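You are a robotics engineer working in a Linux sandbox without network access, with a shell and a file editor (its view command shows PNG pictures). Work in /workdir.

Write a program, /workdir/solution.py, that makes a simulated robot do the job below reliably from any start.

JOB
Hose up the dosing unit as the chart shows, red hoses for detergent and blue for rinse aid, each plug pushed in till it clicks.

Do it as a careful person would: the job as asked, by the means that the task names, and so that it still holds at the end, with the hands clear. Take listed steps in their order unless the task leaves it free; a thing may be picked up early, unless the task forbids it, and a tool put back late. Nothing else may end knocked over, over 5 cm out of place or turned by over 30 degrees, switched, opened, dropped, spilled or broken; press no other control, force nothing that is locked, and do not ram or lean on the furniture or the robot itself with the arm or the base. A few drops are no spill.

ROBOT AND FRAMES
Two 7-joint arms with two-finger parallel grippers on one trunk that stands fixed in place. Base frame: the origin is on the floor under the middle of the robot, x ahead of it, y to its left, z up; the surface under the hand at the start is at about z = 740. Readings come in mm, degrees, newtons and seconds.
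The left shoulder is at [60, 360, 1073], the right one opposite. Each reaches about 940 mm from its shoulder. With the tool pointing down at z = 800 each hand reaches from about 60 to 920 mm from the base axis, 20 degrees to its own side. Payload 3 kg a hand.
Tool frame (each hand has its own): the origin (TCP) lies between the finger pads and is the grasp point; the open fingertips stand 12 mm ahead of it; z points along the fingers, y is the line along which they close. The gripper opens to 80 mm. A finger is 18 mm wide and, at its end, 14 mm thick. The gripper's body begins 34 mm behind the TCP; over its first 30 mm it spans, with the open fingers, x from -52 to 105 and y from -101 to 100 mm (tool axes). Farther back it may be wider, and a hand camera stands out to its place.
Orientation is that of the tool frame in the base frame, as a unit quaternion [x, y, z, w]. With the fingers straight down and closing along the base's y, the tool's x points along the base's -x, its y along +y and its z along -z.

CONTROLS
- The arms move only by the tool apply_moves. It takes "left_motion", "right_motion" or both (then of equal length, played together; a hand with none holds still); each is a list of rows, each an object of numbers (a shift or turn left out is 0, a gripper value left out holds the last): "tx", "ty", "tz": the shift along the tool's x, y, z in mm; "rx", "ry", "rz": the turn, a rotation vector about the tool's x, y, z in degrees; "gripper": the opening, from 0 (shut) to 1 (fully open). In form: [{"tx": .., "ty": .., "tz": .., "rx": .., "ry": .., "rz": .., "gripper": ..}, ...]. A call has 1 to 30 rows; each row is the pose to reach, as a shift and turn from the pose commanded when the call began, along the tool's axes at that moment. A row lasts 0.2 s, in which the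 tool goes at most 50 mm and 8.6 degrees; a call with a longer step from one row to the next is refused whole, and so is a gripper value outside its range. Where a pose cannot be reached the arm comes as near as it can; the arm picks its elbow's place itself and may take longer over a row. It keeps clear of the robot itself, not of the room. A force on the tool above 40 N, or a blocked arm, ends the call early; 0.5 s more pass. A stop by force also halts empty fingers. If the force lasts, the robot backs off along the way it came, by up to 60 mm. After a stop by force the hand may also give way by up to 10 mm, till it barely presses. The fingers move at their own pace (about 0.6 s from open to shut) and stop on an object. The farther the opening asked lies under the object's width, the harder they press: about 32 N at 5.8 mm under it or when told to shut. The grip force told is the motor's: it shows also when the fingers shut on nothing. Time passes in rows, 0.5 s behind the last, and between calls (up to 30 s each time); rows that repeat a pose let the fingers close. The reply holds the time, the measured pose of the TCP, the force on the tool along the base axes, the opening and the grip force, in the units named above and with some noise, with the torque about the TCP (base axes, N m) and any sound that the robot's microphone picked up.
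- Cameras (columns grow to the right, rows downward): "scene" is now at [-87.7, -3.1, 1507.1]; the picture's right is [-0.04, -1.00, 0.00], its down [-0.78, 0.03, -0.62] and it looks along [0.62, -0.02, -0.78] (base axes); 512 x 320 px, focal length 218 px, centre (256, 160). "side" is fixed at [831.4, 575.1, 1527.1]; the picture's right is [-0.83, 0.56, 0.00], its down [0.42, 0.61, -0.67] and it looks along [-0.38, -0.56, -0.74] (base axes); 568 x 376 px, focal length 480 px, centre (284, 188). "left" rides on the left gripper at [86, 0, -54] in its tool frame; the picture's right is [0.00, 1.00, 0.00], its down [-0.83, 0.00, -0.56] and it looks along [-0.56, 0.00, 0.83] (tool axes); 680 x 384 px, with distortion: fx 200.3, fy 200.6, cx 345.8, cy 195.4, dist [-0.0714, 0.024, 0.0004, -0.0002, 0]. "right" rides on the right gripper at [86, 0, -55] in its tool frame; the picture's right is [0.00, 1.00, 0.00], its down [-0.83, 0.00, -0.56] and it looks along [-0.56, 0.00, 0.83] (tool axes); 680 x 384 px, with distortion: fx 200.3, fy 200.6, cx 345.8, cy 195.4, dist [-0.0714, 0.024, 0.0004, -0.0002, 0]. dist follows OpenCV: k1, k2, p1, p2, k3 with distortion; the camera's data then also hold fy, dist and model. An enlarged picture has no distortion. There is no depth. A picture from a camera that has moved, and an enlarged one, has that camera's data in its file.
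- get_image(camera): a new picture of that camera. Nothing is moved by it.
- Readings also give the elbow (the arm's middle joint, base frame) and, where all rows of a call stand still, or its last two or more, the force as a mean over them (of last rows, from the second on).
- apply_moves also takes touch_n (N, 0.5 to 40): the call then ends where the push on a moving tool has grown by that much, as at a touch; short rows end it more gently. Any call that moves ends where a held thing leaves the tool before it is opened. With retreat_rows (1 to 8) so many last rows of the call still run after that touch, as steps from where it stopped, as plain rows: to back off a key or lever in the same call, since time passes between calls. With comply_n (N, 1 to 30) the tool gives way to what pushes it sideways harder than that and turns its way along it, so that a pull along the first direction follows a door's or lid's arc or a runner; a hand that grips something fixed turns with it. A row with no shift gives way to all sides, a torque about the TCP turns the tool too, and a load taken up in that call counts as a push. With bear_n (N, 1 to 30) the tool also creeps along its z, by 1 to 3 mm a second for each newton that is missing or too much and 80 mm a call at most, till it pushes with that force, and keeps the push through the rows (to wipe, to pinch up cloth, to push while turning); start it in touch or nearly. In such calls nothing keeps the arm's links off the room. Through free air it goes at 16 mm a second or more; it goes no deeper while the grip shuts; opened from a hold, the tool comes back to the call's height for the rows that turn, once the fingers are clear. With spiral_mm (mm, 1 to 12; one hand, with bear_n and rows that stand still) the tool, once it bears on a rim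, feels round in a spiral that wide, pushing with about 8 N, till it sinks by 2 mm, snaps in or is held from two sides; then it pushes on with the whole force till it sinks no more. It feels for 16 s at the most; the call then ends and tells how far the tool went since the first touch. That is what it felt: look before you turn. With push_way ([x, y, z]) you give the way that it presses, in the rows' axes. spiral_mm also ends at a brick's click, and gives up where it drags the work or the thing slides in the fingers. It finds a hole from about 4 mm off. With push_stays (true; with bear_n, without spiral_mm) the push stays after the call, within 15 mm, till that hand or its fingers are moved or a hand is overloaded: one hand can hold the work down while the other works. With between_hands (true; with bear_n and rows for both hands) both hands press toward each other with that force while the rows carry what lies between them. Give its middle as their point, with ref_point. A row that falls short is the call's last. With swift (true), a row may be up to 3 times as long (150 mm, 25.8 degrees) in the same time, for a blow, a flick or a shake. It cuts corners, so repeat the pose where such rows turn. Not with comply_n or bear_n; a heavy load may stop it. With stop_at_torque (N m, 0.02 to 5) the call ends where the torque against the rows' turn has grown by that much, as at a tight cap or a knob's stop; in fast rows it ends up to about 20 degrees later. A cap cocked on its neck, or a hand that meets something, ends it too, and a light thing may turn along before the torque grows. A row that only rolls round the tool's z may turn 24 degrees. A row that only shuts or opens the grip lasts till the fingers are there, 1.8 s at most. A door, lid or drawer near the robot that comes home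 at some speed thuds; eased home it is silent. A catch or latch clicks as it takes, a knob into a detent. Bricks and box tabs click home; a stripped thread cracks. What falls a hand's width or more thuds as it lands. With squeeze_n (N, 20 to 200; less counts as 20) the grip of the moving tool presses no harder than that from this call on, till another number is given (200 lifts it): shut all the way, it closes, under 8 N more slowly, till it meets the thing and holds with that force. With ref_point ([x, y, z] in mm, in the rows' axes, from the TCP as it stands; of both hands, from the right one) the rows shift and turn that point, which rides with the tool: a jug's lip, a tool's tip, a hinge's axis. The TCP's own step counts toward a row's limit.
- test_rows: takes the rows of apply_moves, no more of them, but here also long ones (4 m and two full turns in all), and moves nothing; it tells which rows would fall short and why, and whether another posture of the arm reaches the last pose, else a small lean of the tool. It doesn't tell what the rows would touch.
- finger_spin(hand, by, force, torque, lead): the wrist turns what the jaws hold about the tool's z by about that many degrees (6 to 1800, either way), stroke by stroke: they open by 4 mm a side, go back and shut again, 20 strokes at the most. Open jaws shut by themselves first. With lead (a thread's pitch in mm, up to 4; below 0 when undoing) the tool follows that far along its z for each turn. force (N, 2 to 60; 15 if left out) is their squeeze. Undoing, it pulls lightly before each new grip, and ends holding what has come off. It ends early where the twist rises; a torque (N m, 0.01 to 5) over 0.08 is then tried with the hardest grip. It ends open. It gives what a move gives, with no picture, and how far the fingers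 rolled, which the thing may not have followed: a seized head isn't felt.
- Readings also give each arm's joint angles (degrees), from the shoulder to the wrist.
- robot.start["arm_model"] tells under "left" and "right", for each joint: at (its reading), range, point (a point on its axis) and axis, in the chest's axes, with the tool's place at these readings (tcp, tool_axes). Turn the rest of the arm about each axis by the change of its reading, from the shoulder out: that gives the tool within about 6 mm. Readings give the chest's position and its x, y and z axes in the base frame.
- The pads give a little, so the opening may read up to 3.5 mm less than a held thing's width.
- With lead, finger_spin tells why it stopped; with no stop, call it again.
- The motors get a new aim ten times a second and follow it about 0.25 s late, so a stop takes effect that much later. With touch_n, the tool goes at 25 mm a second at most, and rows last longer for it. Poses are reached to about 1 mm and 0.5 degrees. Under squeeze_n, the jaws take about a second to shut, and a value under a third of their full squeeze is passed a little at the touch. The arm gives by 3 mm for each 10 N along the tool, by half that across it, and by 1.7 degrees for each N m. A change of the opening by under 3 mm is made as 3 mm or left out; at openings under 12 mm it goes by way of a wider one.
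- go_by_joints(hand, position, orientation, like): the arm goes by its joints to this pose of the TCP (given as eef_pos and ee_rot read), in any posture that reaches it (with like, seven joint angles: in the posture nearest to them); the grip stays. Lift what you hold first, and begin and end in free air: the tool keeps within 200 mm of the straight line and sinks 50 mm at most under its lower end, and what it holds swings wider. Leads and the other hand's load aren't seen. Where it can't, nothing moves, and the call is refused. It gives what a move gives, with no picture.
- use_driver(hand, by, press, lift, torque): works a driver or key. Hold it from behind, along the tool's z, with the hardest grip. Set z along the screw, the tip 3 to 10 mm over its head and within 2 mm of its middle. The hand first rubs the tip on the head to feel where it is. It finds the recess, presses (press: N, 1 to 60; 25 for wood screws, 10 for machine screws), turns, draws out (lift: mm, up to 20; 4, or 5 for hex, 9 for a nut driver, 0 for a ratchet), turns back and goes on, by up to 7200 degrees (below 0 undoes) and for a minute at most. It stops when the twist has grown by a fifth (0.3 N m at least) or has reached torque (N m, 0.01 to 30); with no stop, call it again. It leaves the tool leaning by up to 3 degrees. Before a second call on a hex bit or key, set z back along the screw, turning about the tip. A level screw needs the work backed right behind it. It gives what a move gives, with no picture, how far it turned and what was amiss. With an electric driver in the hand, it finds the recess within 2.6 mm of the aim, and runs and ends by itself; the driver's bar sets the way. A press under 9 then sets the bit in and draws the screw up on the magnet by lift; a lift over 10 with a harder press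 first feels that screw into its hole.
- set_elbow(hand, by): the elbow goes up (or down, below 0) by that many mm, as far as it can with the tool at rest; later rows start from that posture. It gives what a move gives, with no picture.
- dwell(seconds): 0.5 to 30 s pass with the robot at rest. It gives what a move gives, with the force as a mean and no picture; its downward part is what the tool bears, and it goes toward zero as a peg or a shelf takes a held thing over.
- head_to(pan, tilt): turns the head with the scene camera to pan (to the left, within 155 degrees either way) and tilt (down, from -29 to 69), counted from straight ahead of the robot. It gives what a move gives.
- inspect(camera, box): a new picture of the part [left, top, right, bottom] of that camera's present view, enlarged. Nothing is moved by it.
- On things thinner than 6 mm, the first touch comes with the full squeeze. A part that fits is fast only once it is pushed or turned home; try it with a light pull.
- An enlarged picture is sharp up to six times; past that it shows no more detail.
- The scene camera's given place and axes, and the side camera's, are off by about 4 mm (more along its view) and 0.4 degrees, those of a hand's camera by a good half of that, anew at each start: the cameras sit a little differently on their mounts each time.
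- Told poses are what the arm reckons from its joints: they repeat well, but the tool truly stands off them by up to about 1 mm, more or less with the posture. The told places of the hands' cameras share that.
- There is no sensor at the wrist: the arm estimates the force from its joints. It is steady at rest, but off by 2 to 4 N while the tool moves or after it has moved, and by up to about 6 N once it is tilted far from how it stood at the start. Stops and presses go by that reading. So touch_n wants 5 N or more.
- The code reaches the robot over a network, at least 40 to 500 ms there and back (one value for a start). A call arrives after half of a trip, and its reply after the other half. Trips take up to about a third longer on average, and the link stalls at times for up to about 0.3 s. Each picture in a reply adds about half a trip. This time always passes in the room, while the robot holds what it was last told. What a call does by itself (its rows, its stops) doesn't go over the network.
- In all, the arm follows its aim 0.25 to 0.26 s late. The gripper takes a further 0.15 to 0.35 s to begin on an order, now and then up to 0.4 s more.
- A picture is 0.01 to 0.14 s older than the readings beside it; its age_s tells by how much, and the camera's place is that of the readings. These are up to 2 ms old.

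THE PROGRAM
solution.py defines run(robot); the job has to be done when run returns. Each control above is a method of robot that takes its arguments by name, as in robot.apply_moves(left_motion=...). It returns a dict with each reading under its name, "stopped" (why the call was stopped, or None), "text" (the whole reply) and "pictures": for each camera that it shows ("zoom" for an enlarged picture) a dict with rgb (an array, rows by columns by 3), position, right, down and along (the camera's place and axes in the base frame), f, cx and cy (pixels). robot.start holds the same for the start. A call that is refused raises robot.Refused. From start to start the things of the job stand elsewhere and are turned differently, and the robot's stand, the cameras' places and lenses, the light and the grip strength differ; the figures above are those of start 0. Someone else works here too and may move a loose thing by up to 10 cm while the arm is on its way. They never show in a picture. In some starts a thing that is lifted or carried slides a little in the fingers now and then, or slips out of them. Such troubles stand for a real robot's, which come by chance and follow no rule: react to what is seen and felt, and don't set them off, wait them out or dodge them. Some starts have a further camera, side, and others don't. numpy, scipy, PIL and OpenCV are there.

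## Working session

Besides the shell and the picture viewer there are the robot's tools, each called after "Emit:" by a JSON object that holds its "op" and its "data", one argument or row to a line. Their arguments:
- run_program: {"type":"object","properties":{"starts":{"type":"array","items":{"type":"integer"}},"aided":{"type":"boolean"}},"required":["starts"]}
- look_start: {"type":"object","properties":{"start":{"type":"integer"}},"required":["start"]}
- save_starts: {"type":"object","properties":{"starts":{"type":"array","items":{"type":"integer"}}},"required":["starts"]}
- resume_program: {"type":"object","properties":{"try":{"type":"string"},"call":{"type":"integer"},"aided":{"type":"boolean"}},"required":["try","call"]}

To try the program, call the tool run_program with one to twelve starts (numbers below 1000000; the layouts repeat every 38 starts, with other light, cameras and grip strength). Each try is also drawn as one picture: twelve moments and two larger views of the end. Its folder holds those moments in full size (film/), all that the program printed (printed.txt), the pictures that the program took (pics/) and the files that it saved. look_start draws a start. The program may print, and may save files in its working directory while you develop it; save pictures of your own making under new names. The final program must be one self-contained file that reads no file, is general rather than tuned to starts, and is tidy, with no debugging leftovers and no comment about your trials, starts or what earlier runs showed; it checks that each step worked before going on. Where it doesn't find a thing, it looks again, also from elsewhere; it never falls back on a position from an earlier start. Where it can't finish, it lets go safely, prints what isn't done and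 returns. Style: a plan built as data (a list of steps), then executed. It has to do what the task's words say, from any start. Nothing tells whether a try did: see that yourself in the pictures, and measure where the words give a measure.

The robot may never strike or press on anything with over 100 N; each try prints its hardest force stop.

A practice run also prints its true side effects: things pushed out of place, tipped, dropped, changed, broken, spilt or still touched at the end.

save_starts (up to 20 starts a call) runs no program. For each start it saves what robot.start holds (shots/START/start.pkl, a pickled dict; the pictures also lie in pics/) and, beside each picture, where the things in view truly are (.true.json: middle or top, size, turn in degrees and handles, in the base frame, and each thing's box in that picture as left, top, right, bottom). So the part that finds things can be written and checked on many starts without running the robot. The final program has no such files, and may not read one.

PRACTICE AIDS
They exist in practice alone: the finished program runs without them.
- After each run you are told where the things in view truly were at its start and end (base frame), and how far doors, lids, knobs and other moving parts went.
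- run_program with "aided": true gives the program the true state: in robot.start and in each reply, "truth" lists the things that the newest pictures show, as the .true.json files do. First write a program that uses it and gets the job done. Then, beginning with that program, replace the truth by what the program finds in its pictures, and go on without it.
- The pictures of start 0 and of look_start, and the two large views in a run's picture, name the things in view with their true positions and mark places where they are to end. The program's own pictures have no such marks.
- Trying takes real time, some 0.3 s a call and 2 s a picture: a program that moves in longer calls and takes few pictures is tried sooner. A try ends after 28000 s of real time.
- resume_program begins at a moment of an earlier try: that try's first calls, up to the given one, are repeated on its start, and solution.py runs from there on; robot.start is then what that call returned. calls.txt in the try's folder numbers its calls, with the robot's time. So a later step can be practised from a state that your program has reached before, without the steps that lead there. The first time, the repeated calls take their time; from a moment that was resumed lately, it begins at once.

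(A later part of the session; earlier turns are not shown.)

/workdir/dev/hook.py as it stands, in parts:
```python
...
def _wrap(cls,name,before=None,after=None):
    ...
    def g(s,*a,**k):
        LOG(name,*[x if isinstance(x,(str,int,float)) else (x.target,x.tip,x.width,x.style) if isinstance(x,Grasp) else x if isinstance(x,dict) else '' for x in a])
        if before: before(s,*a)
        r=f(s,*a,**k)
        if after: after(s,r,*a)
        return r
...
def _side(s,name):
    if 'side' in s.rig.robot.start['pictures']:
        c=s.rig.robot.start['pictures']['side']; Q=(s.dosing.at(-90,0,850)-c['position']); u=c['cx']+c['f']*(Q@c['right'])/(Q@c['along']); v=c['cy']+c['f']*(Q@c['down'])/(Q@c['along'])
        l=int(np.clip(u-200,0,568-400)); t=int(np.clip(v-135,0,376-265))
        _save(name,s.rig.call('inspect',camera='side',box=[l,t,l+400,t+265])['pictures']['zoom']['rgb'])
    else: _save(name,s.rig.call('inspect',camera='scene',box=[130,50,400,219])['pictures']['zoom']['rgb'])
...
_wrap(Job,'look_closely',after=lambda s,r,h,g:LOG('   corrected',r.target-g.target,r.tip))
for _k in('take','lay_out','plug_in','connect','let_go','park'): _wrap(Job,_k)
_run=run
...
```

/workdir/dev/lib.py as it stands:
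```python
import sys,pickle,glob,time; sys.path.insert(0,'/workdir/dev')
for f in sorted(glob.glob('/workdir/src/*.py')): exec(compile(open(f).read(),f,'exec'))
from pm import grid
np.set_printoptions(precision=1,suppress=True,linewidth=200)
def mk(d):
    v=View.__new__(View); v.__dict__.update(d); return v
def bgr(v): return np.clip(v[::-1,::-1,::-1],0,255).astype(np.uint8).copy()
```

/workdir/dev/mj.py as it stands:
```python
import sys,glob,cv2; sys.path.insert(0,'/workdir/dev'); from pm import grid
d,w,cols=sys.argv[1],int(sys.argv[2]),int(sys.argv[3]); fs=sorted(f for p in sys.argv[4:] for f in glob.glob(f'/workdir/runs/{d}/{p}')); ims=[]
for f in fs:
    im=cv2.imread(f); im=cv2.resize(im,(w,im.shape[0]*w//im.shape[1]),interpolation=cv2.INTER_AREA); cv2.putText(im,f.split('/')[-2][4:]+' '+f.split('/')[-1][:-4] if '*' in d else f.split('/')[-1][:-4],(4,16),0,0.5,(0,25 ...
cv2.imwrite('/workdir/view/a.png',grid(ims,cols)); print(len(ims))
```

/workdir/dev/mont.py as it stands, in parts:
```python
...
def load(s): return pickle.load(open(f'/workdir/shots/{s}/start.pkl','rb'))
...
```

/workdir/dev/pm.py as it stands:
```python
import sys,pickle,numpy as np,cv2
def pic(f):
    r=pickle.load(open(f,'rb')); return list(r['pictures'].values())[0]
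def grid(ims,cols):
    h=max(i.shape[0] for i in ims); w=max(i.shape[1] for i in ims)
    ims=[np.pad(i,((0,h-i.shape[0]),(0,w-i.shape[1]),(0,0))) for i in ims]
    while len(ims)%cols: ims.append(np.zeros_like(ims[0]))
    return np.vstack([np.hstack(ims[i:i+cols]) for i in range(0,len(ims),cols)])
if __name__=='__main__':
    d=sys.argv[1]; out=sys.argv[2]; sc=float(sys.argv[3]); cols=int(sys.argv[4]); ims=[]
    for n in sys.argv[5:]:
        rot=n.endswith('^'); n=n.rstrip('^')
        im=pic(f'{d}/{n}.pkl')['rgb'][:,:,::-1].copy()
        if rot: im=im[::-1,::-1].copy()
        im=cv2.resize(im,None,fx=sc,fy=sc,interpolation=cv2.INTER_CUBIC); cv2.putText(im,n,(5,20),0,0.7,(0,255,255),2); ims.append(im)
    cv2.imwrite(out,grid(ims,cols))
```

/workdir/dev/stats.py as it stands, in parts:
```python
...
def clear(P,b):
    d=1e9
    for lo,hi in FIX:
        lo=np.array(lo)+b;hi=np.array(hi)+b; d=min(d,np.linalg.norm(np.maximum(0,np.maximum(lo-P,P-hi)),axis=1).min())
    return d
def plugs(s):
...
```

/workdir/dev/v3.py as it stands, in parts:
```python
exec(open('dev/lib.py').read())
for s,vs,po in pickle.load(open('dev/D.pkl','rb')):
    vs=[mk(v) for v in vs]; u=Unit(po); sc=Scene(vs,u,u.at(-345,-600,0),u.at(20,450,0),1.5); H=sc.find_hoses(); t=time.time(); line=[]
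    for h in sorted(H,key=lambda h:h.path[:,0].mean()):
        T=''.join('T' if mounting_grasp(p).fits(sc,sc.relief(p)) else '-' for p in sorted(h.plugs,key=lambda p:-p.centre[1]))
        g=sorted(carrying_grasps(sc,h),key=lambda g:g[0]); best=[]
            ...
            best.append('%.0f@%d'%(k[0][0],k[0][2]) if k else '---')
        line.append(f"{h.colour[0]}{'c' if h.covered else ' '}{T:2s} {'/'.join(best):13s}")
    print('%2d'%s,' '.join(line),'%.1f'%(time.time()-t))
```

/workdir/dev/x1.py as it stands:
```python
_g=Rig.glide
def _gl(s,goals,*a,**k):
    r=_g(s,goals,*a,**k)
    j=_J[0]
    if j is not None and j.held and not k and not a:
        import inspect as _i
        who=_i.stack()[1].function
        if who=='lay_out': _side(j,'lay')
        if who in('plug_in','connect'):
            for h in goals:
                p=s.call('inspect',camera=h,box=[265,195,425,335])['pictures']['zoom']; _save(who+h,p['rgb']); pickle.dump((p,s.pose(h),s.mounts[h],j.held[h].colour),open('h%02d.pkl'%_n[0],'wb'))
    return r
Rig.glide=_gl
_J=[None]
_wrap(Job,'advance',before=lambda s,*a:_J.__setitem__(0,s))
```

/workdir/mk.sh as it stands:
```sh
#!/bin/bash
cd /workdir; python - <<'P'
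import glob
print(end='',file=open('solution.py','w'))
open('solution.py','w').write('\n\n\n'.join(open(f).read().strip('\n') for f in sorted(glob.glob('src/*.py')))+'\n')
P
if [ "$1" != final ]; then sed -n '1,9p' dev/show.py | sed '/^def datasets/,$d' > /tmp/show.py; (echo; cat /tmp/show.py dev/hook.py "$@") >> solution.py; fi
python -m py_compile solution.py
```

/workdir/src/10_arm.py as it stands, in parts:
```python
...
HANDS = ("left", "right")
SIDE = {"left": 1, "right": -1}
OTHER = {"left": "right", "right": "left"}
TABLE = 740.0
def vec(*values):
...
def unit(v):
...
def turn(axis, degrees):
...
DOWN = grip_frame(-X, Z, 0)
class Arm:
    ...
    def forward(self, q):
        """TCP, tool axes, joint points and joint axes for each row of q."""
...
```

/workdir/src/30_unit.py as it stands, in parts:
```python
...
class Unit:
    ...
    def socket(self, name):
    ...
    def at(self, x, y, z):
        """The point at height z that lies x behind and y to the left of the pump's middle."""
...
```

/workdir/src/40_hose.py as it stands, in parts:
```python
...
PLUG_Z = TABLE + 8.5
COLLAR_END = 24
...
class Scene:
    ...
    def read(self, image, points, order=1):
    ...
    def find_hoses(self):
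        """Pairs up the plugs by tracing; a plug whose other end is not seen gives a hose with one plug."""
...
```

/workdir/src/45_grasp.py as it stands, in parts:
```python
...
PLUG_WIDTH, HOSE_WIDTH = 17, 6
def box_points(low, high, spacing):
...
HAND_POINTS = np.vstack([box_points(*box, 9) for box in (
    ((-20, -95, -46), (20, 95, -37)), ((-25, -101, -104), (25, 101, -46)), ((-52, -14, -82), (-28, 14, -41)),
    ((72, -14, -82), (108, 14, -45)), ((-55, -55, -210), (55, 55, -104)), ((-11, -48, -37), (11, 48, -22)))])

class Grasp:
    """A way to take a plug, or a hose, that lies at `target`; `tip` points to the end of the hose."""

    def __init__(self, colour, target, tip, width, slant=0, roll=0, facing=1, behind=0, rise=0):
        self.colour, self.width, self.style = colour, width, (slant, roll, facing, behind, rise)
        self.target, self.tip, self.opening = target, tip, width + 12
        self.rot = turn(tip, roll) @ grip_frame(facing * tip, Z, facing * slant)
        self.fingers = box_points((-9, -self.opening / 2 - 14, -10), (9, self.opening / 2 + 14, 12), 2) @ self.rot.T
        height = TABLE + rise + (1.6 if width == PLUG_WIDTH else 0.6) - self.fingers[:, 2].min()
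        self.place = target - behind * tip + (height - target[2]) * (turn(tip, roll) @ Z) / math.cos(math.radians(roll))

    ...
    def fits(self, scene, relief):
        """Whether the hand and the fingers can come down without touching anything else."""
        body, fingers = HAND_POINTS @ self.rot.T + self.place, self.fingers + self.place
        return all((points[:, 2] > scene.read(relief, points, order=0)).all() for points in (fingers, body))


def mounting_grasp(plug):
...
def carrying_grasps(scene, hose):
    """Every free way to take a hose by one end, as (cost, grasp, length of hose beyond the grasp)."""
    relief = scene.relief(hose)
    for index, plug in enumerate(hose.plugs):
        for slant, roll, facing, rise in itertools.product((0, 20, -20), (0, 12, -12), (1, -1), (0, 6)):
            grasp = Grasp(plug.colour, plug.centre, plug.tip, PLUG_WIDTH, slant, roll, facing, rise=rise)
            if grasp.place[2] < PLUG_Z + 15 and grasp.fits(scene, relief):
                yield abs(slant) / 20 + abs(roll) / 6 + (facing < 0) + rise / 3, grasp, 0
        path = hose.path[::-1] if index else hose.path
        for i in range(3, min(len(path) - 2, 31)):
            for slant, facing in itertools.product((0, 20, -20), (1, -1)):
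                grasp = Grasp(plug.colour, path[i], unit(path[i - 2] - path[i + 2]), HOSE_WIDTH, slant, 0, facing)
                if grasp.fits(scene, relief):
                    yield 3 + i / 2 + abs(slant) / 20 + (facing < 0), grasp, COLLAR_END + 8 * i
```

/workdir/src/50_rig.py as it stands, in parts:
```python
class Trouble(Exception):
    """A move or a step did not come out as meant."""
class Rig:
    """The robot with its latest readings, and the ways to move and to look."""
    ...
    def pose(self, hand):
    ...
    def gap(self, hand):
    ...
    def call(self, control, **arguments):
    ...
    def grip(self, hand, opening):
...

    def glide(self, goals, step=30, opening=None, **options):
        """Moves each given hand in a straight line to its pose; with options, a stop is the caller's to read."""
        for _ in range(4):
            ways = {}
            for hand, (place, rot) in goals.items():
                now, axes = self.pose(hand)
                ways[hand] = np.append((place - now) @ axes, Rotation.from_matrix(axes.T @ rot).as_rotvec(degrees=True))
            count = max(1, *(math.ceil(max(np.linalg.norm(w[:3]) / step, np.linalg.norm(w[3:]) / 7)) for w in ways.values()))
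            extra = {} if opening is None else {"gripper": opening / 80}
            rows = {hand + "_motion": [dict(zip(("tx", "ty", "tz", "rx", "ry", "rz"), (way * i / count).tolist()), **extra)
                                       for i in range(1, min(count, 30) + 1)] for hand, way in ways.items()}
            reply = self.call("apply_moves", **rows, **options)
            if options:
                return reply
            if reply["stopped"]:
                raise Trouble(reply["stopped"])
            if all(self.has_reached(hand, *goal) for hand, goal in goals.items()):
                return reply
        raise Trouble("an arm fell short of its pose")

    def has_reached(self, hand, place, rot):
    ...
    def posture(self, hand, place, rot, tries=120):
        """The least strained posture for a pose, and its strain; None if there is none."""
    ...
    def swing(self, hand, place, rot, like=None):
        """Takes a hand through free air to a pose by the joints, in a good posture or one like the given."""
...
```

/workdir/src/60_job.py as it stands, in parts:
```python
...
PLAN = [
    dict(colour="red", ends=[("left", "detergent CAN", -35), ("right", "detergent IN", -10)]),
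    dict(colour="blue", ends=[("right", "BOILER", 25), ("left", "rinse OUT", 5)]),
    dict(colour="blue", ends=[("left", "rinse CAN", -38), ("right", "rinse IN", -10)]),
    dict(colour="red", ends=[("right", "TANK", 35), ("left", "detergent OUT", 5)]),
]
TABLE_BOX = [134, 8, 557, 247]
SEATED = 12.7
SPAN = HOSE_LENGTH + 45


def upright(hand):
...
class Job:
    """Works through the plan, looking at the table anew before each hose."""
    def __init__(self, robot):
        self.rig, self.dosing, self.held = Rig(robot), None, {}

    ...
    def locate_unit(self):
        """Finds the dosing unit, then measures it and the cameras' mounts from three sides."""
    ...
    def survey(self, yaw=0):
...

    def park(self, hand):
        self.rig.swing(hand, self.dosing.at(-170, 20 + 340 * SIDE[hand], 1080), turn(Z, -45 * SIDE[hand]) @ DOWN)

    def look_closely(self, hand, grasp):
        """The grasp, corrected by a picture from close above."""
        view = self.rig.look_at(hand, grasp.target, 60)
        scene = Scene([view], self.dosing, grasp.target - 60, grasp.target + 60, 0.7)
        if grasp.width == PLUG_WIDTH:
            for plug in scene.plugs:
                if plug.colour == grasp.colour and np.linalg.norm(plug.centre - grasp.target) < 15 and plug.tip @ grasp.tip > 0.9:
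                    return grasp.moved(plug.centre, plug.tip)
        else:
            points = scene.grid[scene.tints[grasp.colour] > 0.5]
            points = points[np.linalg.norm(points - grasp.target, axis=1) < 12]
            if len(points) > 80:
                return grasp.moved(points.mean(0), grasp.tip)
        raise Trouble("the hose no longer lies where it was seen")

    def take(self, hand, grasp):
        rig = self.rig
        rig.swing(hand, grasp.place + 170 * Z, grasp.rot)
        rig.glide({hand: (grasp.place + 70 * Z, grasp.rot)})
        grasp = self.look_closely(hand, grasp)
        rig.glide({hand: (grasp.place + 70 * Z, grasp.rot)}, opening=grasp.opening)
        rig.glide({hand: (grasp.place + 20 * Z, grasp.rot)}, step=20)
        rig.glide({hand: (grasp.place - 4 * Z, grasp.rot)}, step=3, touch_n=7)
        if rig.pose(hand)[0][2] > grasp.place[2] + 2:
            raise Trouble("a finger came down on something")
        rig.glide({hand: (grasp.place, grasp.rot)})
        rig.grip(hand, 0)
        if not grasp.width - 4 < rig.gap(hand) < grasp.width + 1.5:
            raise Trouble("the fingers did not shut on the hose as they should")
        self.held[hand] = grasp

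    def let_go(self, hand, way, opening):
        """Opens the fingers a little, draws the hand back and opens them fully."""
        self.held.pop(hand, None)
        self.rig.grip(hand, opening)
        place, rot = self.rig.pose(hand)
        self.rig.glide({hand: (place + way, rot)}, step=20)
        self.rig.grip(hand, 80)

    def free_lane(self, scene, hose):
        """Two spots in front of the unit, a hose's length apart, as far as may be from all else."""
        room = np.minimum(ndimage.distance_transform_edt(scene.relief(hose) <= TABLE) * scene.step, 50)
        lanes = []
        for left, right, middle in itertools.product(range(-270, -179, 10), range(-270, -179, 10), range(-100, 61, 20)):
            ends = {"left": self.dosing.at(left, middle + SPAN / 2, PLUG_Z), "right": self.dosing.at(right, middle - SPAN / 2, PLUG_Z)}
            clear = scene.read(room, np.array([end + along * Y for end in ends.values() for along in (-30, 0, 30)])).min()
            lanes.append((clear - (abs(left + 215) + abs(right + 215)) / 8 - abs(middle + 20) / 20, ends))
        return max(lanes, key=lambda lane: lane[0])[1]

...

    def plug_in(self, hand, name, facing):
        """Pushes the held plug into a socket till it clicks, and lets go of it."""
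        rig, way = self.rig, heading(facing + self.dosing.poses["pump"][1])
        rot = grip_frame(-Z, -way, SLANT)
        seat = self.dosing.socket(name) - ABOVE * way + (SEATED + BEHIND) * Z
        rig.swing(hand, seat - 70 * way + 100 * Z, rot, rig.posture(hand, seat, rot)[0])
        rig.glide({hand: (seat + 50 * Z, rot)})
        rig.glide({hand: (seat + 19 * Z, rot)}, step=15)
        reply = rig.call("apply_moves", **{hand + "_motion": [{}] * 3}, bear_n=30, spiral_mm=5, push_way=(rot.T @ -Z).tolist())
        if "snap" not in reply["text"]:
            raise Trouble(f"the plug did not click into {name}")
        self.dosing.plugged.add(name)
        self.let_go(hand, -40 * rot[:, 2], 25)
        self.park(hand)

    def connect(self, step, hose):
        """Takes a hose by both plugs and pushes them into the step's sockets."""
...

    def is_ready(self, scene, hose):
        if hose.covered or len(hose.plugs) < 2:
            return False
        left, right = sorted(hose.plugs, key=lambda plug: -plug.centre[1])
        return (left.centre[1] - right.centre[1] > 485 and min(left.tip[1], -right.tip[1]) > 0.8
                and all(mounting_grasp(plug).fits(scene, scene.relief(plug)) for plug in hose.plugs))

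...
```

View /workdir/view/a.png

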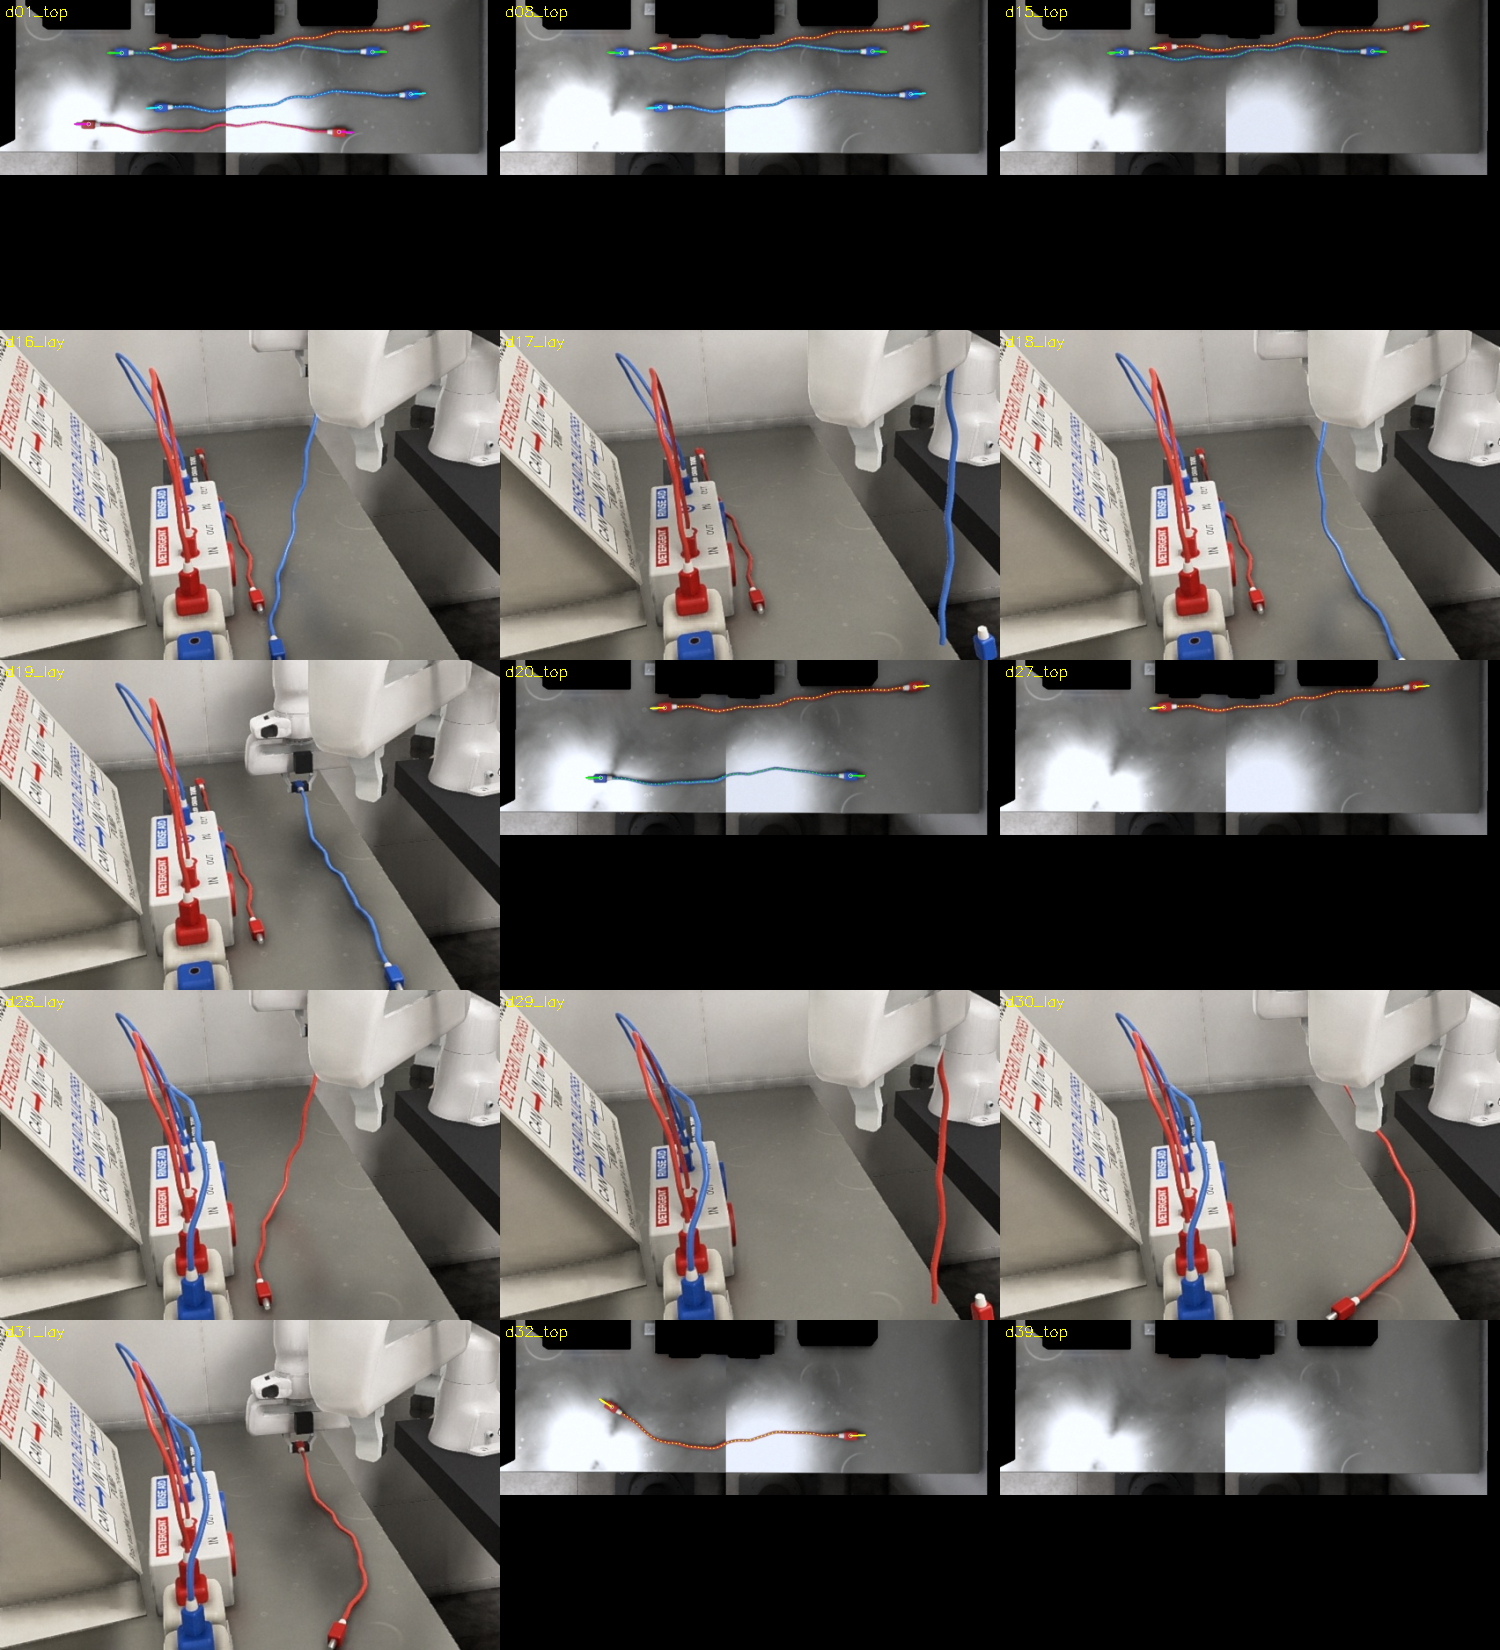

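```bash
cd /workdir && grep -v -E "^  File|^    " runs/012_start14/log.txt | tail -26 | cut -c1-260; python dev/mj.py 012_start8 300 6 '*connect*.jpg' '*plug_in*.jpg'
```

```text
   hoses [('red', 0, [[-128.0, -334.0, 262], [-74.0, 190.0, 84]]), ('blue', 0, [[-124.0, -214.0, 272], [-139.0, 313.0, 93]])]
park left
  #141 239s go_by l [ 418.   290.9 1080.2] q[ 10 -27   0 143   0  73 -13] g79.6 F[-1  1  0]  
  #142 241s go_by l [ 378.1  380.7 1080.3] q[  6 -43  -9 155  -6  67 -42] g79.6 F[0 0 0]  
take right (array([ 421.1, -313.2,  748.5]), array([-0.1, -1. ,  0. ]), 17, (0, 0, 1, 0, 0))
  #143 242s go_by r [ 446.5 -243.8 1028.8] q[ -6 -17  21 140   8  66 -16] g80.1 F[ 0  1 -1]  
  #144 244s go_by r [ 433.5 -278.5  976.1] q[ -9 -18  21 151   8  52 -48] g80.1 F[0 0 0]  
  #145 246s go_by r [ 421.1 -312.9  923.9] q[ -9 -17  18 161   9  35 -82] g80.1 F[0 0 0]  
  #146 248s apply r [ 421.4 -313.7  823.6] q[-12   4  18 162  -4  14 -71] g80.1 F[ 1  0 -1]  
look_closely right (array([ 421.1, -313.2,  748.5]), array([-0.1, -1. ,  0. ]), 17, (0, 0, 1, 0, 0))
   corrected [0.1 2.7 0. ] [-0.1 -1.   0. ]
  #148 250s apply r [ 421.  -310.3  823.8] q[-12   3  18 162  -6  14 -72] g29.4 F[ 1  0 -1]  
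  #149 252s apply r [ 421.3 -311.1  772.6] q[ -4  15   6 159 -22   5 -60] g29.4 F[0 0 0]  
  #150 255s apply r [ 421.  -310.2  752.6] q[ -1  20   2 157 -24   2 -58] g29.4 F[0 0 0] ['touch_n'] stopped in row 8 (right hand): the force on the tool changed by as much as was asked; the commanded pose now l
  #151 256s apply r [ 420.9 -310.3  753.2] q[ -1  20   3 157 -24   2 -58] g29.4 F[0 0 0]  
  #152 257s apply r [ 421.  -310.3  753.2] q[ -1  20   3 157 -24   2 -58] g16.3 F[0 0 0]  
lay_out right {'left': array([328.6, 263.1, 748.5]), 'right': array([ 328.6, -261.9,  748.5])} 0
  #153 259s apply r [ 420.4 -310.7  803.1] q[-13   8  17 161 -14  10 -66] g16.3 F[1 0 0]  
  #154 262s apply r [ 328.9 -130.2  989.3] q[  9 -32  32 158  21  51 -65] g16.3 F[ 0  0 -2]  
  #156 266s apply r [ 328.   204.6 1262.9] q[ 23  22  55  69 -18  96 -15] g16.3 F[ 1 -1 -1]   right hand out of reach, approached as far as the arm can: row 15 (row 15: the arm would meet the other arm; short by 12.0 mm and 0.0 degrees)
  #157 268s apply r [ 328.2  204.1 1262.8] q[ 23  22  55  70 -18  96 -15] g16.3 F[ 0 -1 -1]   right hand out of reach, approached as far as the arm can: row 1 (row 1: the arm would meet the other arm; short by 21.0 mm and 0.0 degrees)
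  #158 269s apply r [ 328.2  204.1 1262.8] q[ 23  22  55  70 -18  96 -15] g16.3 F[ 0 -1 -1]   right hand out of reach, approached as far as the arm can: row 1 (row 1: the arm would meet the other arm; short by 21.0 mm and 0.0 degrees)
  #159 270s apply r [ 328.2  204.1 1262.8] q[ 23  22  55  70 -18  96 -15] g16.3 F[ 0  0 -1]   right hand out of reach, approached as far as the arm can: row 1 (row 1: the arm would meet the other arm; short by 21.0 mm and 0.0 degrees)
Traceback (most recent call last):
<run_path>.Trouble: an arm fell short of its pose

24
```

View /workdir/view/a.png

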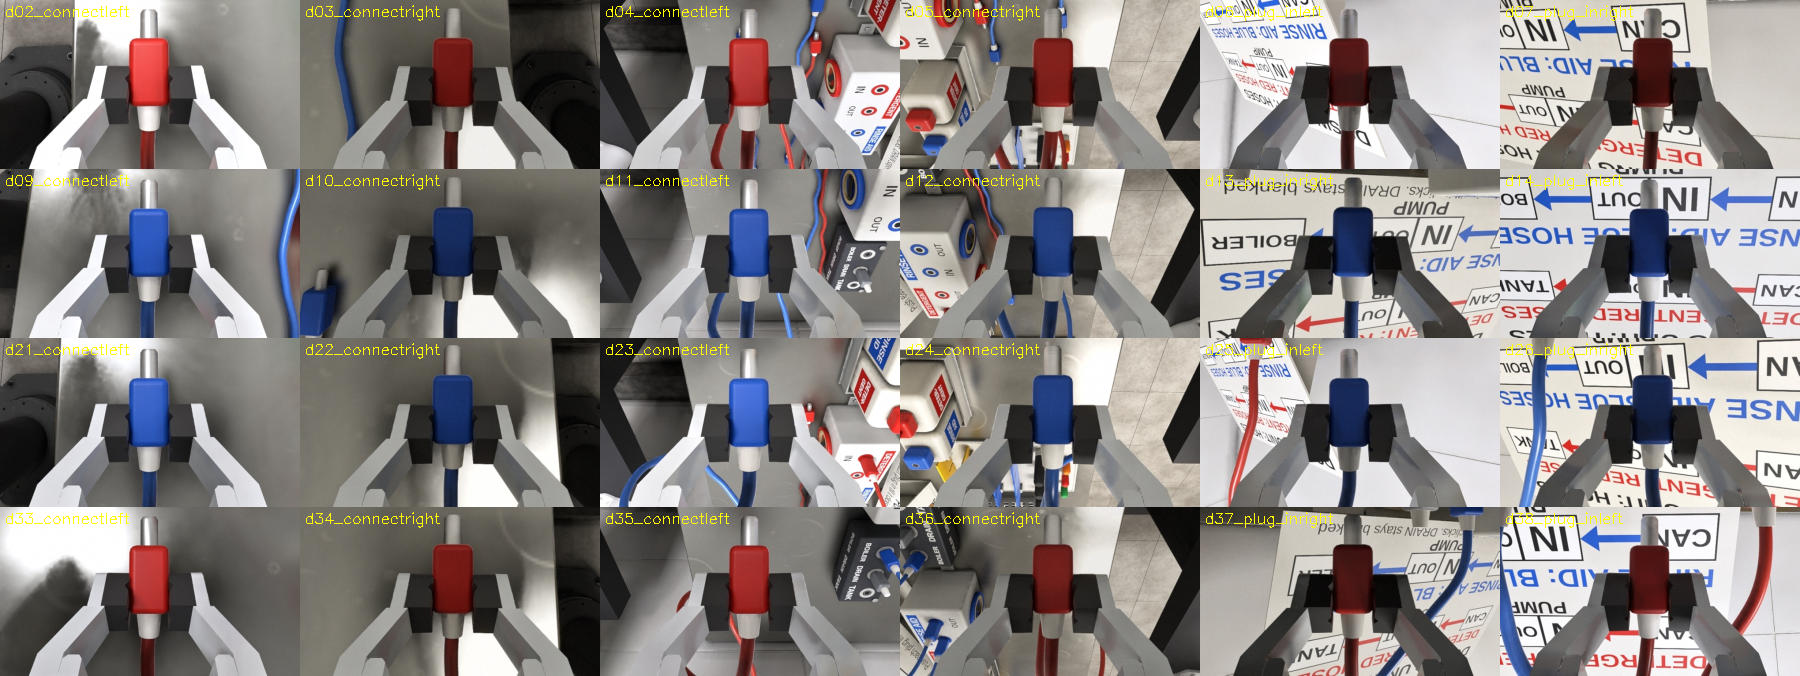

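```bash
cd /workdir && cat > dev/k1.py <<'E'
exec(open('dev/lib.py').read())
st=pickle.load(open('shots/0/start.pkl','rb'))
class R: start=st
rig=Rig(R)
for wall in(-560,-660):
  rig.wall=wall
  for h,p,yaw in [('left',(330,600,1080),-45),('left',(330,600,1080),0),('left',(300,620,1050),30),('right',(230,-400,1050),0),('right',(260,-400,1000),0),('right',(300,-390,950),0),('right',(330,-390,1080),0),('right',(330,-390,1080),45),('right',(230,-400,1050),-45),('right',(230,-400,950),45)]:
    q,c=rig.posture(h,vec(*p),turn(Z,yaw)@DOWN)
    print(wall,h,p,yaw,q,round(c,1),None if q is None else rig.arms[h].forward(q)[2][0,[3,5]].round().tolist())
print(rig.arms['left'].low,rig.arms['left'].high)
E
python dev/k1.py
```

```text
-560 left (330, 600, 1080) -45 [-14.  -37.4 -24.8 149.5 -16.2  66.2 -72.6] 0.6 [[-77.0, 361.0, 1369.0], [252.0, 559.0, 1287.0]]
-560 left (330, 600, 1080) 0 [-19.1 -36.2 -20.4 149.6 -13.1  65.4 -30.3] 0.4 [[-67.0, 346.0, 1374.0], [254.0, 556.0, 1287.0]]
-560 left (300, 620, 1050) 30 [-26.8 -35.6 -19.5 154.  -12.9  60.6  -6.5] 0.4 [[-60.0, 330.0, 1375.0], [229.0, 568.0, 1257.0]]
-560 right (230, -400, 1050) 0 None inf None
-560 right (260, -400, 1000) 0 None inf None
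-560 right (300, -390, 950) 0 None inf None
-560 right (330, -390, 1080) 0 [-20.7 -55.3  12.5 161.5  10.7  73.4 -16.6] 0.8 [[-134.0, -268.0, 1319.0], [246.0, -365.0, 1287.0]]
-560 right (330, -390, 1080) 45 [-20.5 -55.2  12.2 161.5  10.5  73.4 -61.4] 0.9 [[-134.0, -269.0, 1319.0], [246.0, -365.0, 1287.0]]
-560 right (230, -400, 1050) -45 None inf None
-560 right (230, -400, 950) 45 None inf None
-660 left (330, 600, 1080) -45 [-14.6 -37.3 -24.3 149.5 -15.8  66.1 -72.9] 0.6 [[-76.0, 360.0, 1370.0], [252.0, 559.0, 1287.0]]
-660 left (330, 600, 1080) 0 [-18.2 -36.4 -21.2 149.6 -13.6  65.5 -29.8] 0.4 [[-69.0, 349.0, 1373.0], [254.0, 556.0, 1287.0]]
-660 left (300, 620, 1050) 30 [-24.5 -36.1 -21.8 153.9 -14.5  61.   -5.2] 0.4 [[-66.0, 336.0, 1373.0], [228.0, 569.0, 1257.0]]
-660 right (230, -400, 1050) 0 None inf None
-660 right (260, -400, 1000) 0 None inf None
-660 right (300, -390, 950) 0 None inf None
-660 right (330, -390, 1080) 0 [ -2.6 -54.2  -3.4 161.8  -2.9  72.4  -3.6] 0.6 [[-148.0, -356.0, 1325.0], [242.0, -384.0, 1287.0]]
-660 right (330, -390, 1080) 45 [  1.6 -54.5  -7.  161.7  -6.   72.6 -45.6] 0.7 [[-149.0, -376.0, 1323.0], [242.0, -389.0, 1287.0]]
-660 right (230, -400, 1050) -45 None inf None
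-660 right (230, -400, 950) 45 None inf None
[-164.  -99. -164.    6. -164.  -33. -209.] [164.  99. 164. 174. 164. 179. 119.]
```

View /workdir/runs/012_start8/film.png

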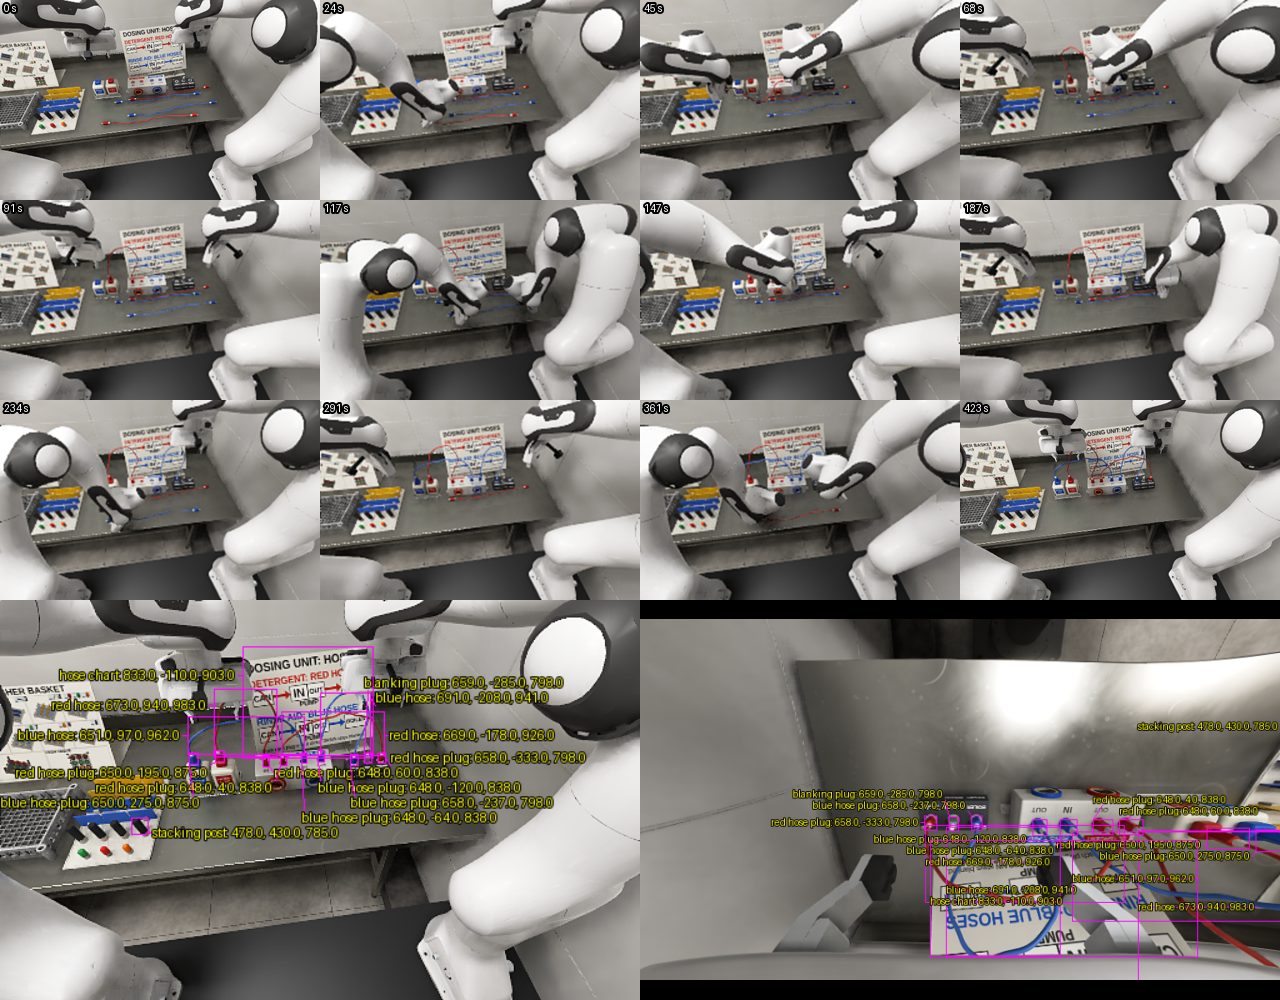

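```bash
cd /workdir && python - <<'E'
s=open('src/45_grasp.py').read()
s=s.rstrip('\n')+'''


class Rake:
    """A way to set the shut fingers down behind a hose that lies too close to the unit to be taken."""

    width, opening = HOSE_WIDTH, 0

    def __init__(self, colour, target, tip, lean):
        self.colour, self.target, self.tip, self.lean = colour, target, tip, lean
        self.rot = turn(Y, -lean) @ DOWN
        self.fingers = box_points((-9, -14, -22), (9, 14, 12), 2) @ self.rot.T
        self.place = vec(target[0] + 4, target[1], TABLE + 1) - self.rot @ vec(9, 0, 12)

    def moved(self, target, tip):
        return Rake(self.colour, target, tip, self.lean)

    fits = Grasp.fits


def rakes(scene, hose):
    """Every free way to rake a hose, as (cost, rake); spots close to an end cost least."""
    relief = scene.relief(hose)
    for i in range(2, len(hose.path) - 2):
        for lean in (25, 15):
            rake = Rake(hose.colour, hose.path[i], unit(hose.path[i - 2] - hose.path[i + 2]), lean)
            if abs(rake.tip[1]) > 0.8 and rake.fits(scene, relief):
                yield abs(min(i, len(hose.path) - i) - 5) / 4 + (lean < 25), rake
'''
s=s.replace('''        body, fingers = HAND_POINTS @ self.rot.T + self.place, self.fingers + self.place
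''','''        knuckles = box_points((-11, -self.opening / 2 - 35, -37), (11, self.opening / 2 + 35, -22), 6)
        body, fingers = np.vstack([HAND_POINTS, knuckles]) @ self.rot.T + self.place, self.fingers + self.place
''').replace(", ((-11, -48, -37), (11, 48, -22)))])",")])")
open('src/45_grasp.py','w').write(s)
s=open('dev/v3.py').read()
s=s.replace("        line.append(f","        if not g: r=sorted(rakes(sc,h),key=lambda g:g[0]); best=['R%d:%.0f,%.0f'%(len(r),*(r[0][1].target-u.at(0,0,0))[:2]) if r else 'NONE']\n        line.append(f")
open('dev/v3.py','w').write(s)
E
python dev/v3.py | grep -E "R[0-9]|NONE"
python - <<'E'
s=open('/workdir/src/60_job.py').read()
a=s.index("    def park(self, hand):"); b=s.index("    def look_closely")
s=s[:a]+'''    def park(self, hand):
        self.rig.swing(hand, self.dosing.at(-170, PARKING[hand], 1080), turn(Z, -45 * SIDE[hand]) @ DOWN)

'''+s[b:]
a=s.index("    def take(self, hand, grasp):"); b=s.index("    def let_go")
s=s[:a]+'''    def come_down(self, hand, grasp):
        """Sets the fingers down as the grasp, or the rake, asks after a close look; gives it as corrected."""
        rig = self.rig
        rig.swing(hand, grasp.place + 170 * Z, grasp.rot)
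        rig.glide({hand: (grasp.place + 70 * Z, grasp.rot)}, opening=80)
        grasp = self.look_closely(hand, grasp)
        rig.glide({hand: (grasp.place + 70 * Z, grasp.rot)}, opening=grasp.opening)
        rig.glide({hand: (grasp.place + 20 * Z, grasp.rot)}, step=20)
        rig.glide({hand: (grasp.place - 4 * Z, grasp.rot)}, step=3, touch_n=7)
        if rig.pose(hand)[0][2] > grasp.place[2] + grasp.leeway:
            raise Trouble("a finger came down on something")
        rig.glide({hand: (grasp.place, grasp.rot)})
        return grasp

    def take(self, hand, grasp):
        grasp = self.come_down(hand, grasp)
        self.rig.grip(hand, 0)
        if not grasp.width - 3.5 < self.rig.gap(hand) < grasp.width + 1.5:
            raise Trouble("the fingers did not shut on the hose as they should")
        self.held[hand] = grasp

    def rake_out(self, hand, rake):
        """Draws a hose away from the unit with the shut fingertips."""
        rake = self.come_down(hand, rake)
        self.rig.glide({hand: (rake.place - 70 * X, rake.rot)}, step=8)
        self.rig.glide({hand: (rake.place - 60 * X + 120 * Z, rake.rot)}, step=20)
        self.rig.grip(hand, 80)

'''+s[b:]
a=s.index("    def free_lane("); b=s.index("    def plug_in")
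s=s[:a]+'''    def free_spots(self, scene, hose, choices):
        """Of the choices, each some (x, y) about the pump, the one whose spots lie farthest from all else."""
        room = np.minimum(ndimage.distance_transform_edt(scene.relief(hose) <= TABLE) * scene.step, 50)

        def merit(spots):
            points = np.array([self.dosing.at(x, y + along, PLUG_Z) for x, y in spots for along in (-30, 0, 30)])
            return scene.read(room, points).min() - sum(abs(x + 215) for x, _ in spots) / 8

        return [self.dosing.at(x, y, PLUG_Z) for x, y in max(choices, key=merit)]

    def free_lane(self, hand, hose):
        """Where to lay the end that the hand holds, and where the other end will come to lie."""
        depths = range(-270, -179, 10)
        return self.free_spots(self.scene, hose, [((near, y), (far, y - SIDE[hand] * SPAN))
                                                  for y in LANE_ENDS[hand] for near in depths for far in depths])

    def set_down(self, ends):
        """Lowers the held ends onto the table in the given grasps, and lets go."""
        self.rig.glide({hand: (end.place + 25 * Z, end.rot) for hand, end in ends.items()})
        for hand, end in ends.items():
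            self.rig.glide({hand: (end.place + Z, end.rot)}, step=5, touch_n=7)
        for hand, end in ends.items():
            self.let_go(hand, 120 * Z, end.opening)

    def lay_out(self, hand, hose):
        """Lifts the held end till the hose hangs free, and lays the hose down straight along a free lane."""
        rig, grasp = self.rig, self.held[hand]
        near, far = self.free_lane(hand, hose)
        way, length = unit(near - far), SPAN - grasp.beyond
        end = grasp.moved(near - grasp.beyond * way, way)
        self.park(OTHER[hand])
        rig.swing(hand, end.place + length * (0.45 * Z - 0.25 * way), end.rot)
        rig.glide({hand: (end.place + length * (1.02 * Z - 1.02 * way), end.rot)}, exact=False)
        rig.call("dwell", seconds=2)
        for back, up in ((0.8, 0.85), (0.35, 0.4)):
            rig.glide({hand: (end.place + length * (up * Z - back * way), end.rot)})
        self.set_down({hand: end})

    def lay_beside(self, hand, step, hose):
        """Lays the loose end of a hose, whose other end is plugged in, where the step's second hand can take it."""
        (_, name, _), (taker, _, _) = step["ends"]
        along = (self.dosing.socket(name) - self.dosing.at(0, 0, 0))[1]
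        spot, = self.free_spots(self.scene, hose, [((x, along + SIDE[taker] * y),) for x in range(-220, -179, 10) for y in (260, 230, 200)])
        way = unit((spot - self.dosing.socket(name)) * (0.5, 1, 0))
        end = self.held[hand].moved(spot - self.held[hand].beyond * way, way)
        self.rig.swing(hand, end.place + 150 * Z, end.rot)
        self.set_down({hand: end})

'''+s[b:]
a=s.index("    def is_ready(")
s=s[:a]+'''    def finish(self, step, hoses):
        """Goes on with a hose whose first plug is in, while the other lies loose."""
        (_, name, _), (hand, _, _) = step["ends"]
        for hose in hoses:
            plug = hose.plugs[0]
            if hose.colour == step["colour"] and len(hose.plugs) == 1 and np.linalg.norm(plug.centre - self.dosing.socket(name)) < SPAN:
                grasp = mounting_grasp(plug)
                if grasp.fits(self.scene, self.scene.relief(plug)) and self.rig.posture(hand, grasp.place, grasp.rot)[1] < 4:
                    self.park(OTHER[hand])
                    self.take(hand, grasp)
                    self.lift(hand)
                    return self.plug_in(*step["ends"][1])
                for _, grasp in sorted(carrying_grasps(self.scene, hose), key=lambda way: way[0]):
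                    self.park(OTHER[hand])
                    self.take(hand, grasp)
                    self.lift(hand)
                    return self.lay_beside(hand, step, hose)
        raise Trouble("the loose plug cannot be taken")

    def lift(self, hand):
        """Takes a hand up off the table, or up and away from the unit."""
        place, rot = self.rig.pose(hand)
        front = self.dosing.at(-130, 0, 0)[0]
        self.rig.glide({hand: (place + (50 * Z if place[2] < 900 else 0), rot)}, step=20, exact=False)
        if place[0] > front:
            self.rig.glide({hand: (vec(front, place[1], max(place[2] + 50, 900)), rot)}, exact=False)

    def is_ready(self, hose):
        if hose.covered or len(hose.plugs) < 2:
            return False
        left, right = sorted(hose.plugs, key=lambda plug: -plug.centre[1])
        return (left.centre[1] - right.centre[1] > 485 and min(left.tip[1], -right.tip[1]) > 0.8
                and all(mounting_grasp(plug).fits(self.scene, self.scene.relief(plug)) for plug in hose.plugs))

    def advance(self):
        """Does the most useful next thing: connects a hose, or lays one ready for that."""
        scene = self.scene = self.survey()
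        steps, hoses = self.open_steps(), scene.find_hoses()
        self.step = self.hose = None
        for step in steps:
            if step["ends"][0][1] in self.dosing.plugged:
                self.step = step
                return self.finish(step, hoses)
        first = {step["colour"]: step for step in reversed(steps)}
        hoses = sorted((hose for hose in hoses if hose.colour in first), key=lambda hose: steps.index(first[hose.colour]))
        for hose in hoses:
            if self.is_ready(hose):
                self.step, self.hose = first[hose.colour], hose
                return self.connect(self.step, hose)
        ways = []
        for hose in hoses:
            burden = 10 * hose.covered + (hose.path[:, 0].mean() - scene.grid[0, 0, 0]) / 30
            ways += [(burden + cost, hose, grasp) for cost, grasp in carrying_grasps(scene, hose)]
            ways += [(burden + cost + 14, hose, rake) for cost, rake in rakes(scene, hose) if rake.target[0] > self.dosing.at(-130, 0, 0)[0]]
        if not ways:
            raise Trouble("no hose can be taken")
        _, self.hose, grasp = min(ways, key=lambda way: way[0])
        hand = "left" if grasp.target[1] > self.dosing.at(0, 0, 0)[1] else "right"
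        self.park(OTHER[hand])
        if isinstance(grasp, Rake):
            return self.rake_out(hand, grasp)
        self.take(hand, grasp)
        self.lift(hand)
        self.lay_out(hand, self.hose)

    def recover(self):
        """After trouble: puts down what the hands still hold, and leaves them open and clear."""
        rig = self.rig
        rig.call("dwell", seconds=1)
        for hand in HANDS:
            if hand not in self.held or rig.gap(hand) < 2:
                self.held.pop(hand, None)
                rig.grip(hand, max(rig.gap(hand), 25))
            self.lift(hand)
        for hand in HANDS:
            if hand not in self.held:
                rig.grip(hand, 80)
                self.park(hand)
        if len(self.held) == 2:
            ends = dict(zip(("right", "left"), self.free_lane("right", self.hose)))
            middle = (ends["left"] + ends["right"]) / 2
            for hand in HANDS:
                rig.swing(hand, middle + 170 * SIDE[hand] * Y + 230 * Z, upright(hand))
            self.set_down({hand: self.held[hand].moved(ends[hand] - 8 * SIDE[hand] * Y, unit(ends[hand] - middle)) for hand in HANDS})
        for hand in list(self.held):
            if self.step and self.step["ends"][0][1] in self.dosing.plugged:
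                self.lay_beside(hand, self.step, self.hose)
            else:
                self.lay_out(hand, self.hose)

    def open_steps(self):
        return [step for step in PLAN if any(name not in self.dosing.plugged for _, name, _ in step["ends"])]


def run(robot):
    job = Job(robot)
    job.locate_unit()
    troubled = False
    for _ in range(16):
        try:
            if troubled:
                job.recover()
            troubled = False
            if job.open_steps():
                job.advance()
        except Trouble as trouble:
            print("Trouble:", str(trouble)[:70])
            troubled = True
    job.survey()
    print("open", len(job.open_steps()))
'''
s=s.replace("SEATED = 12.7\n",'''SEATED = 12.7
PARKING = {"left": 520, "right": -400}
LANE_ENDS = {"left": (340, 360, 320), "right": (-280, -300, -260, -320, -240, -340, -360)}
''')
s=s.replace("self.rig, self.dosing, self.held = Rig(robot), None, {}","self.rig, self.held = Rig(robot), {}\n        self.dosing = self.scene = self.step = self.hose = None")
open('/workdir/src/60_job.py','w').write(s)

s=open('/workdir/src/45_grasp.py').read()
s=s.replace('''behind=0, rise=0):
        self.colour, self.width, self.style = colour, width, (slant, roll, facing, behind, rise)
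''','''behind=0, rise=0, beyond=0):
        self.colour, self.width, self.style = colour, width, (slant, roll, facing, behind, rise, beyond)
        self.beyond, self.leeway = beyond, 2
''')
s=s.replace("as (cost, grasp, length of hose beyond the grasp)","as (cost, grasp)").replace("rise / 3, grasp, 0","rise / 3, grasp").replace("HOSE_WIDTH, slant, 0, facing)","HOSE_WIDTH, slant, 0, facing, beyond=COLLAR_END + 8 * i)").replace("(facing < 0), grasp, COLLAR_END + 8 * i","(facing < 0), grasp")
s=s.replace("width, opening = HOSE_WIDTH, 0","width, opening, leeway = HOSE_WIDTH, 0, 6")
open('/workdir/src/45_grasp.py','w').write(s)
s=open('/workdir/src/50_rig.py').read()
s=s.replace("opening=None, **options):","opening=None, exact=True, **options):").replace('''            if all(self.has_reached(hand, *goal) for hand, goal in goals.items()):''','''            if all(self.has_reached(hand, *goal) for hand, goal in goals.items()) or (not exact and count <= 30):''')
open('/workdir/src/50_rig.py','w').write(s)
s=open('/workdir/dev/v3.py').read(); s=s.replace("k[0][2]","k[0][1].beyond"); open('/workdir/dev/v3.py','w').write(s)
s=open('/workdir/dev/hook.py').read(); s=s.replace("'let_go','park')","'let_go','park','rake_out','lay_beside','finish','recover')").replace("if isinstance(x,Grasp) else","if isinstance(x,Grasp) else x.target if isinstance(x,Rake) else"); open('/workdir/dev/hook.py','w').write(s)
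s=open('/workdir/dev/x1.py').read(); s=s.replace("        if who=='lay_out': _side(j,'lay')\n","").replace("if who in('plug_in','connect'):","if who in('plug_in','connect') and len(goals)==(1 if who=='plug_in' else 2) and (who=='plug_in' or s.pose('left')[0][2]<900):")+"_wrap(Job,'recover',before=lambda s:_side(s,'trouble'))\n"; open('/workdir/dev/x1.py','w').write(s)
E
./mk.sh dev/x1.py
```

```text
 3 r TT 2@0/0@0       b TT 0@0/0@0       r -- 4@48/0@0      b -- R18:-60,-264  0.7
11 b -T 2@0/0@0       r TT 1@0/0@0       r -- ---/0@0       b -- NONE          0.7
12 r TT 0@0/0@0       b TT 1@0/0@0       b TT 0@0/0@0       r -- R26:-102,219  0.7
```

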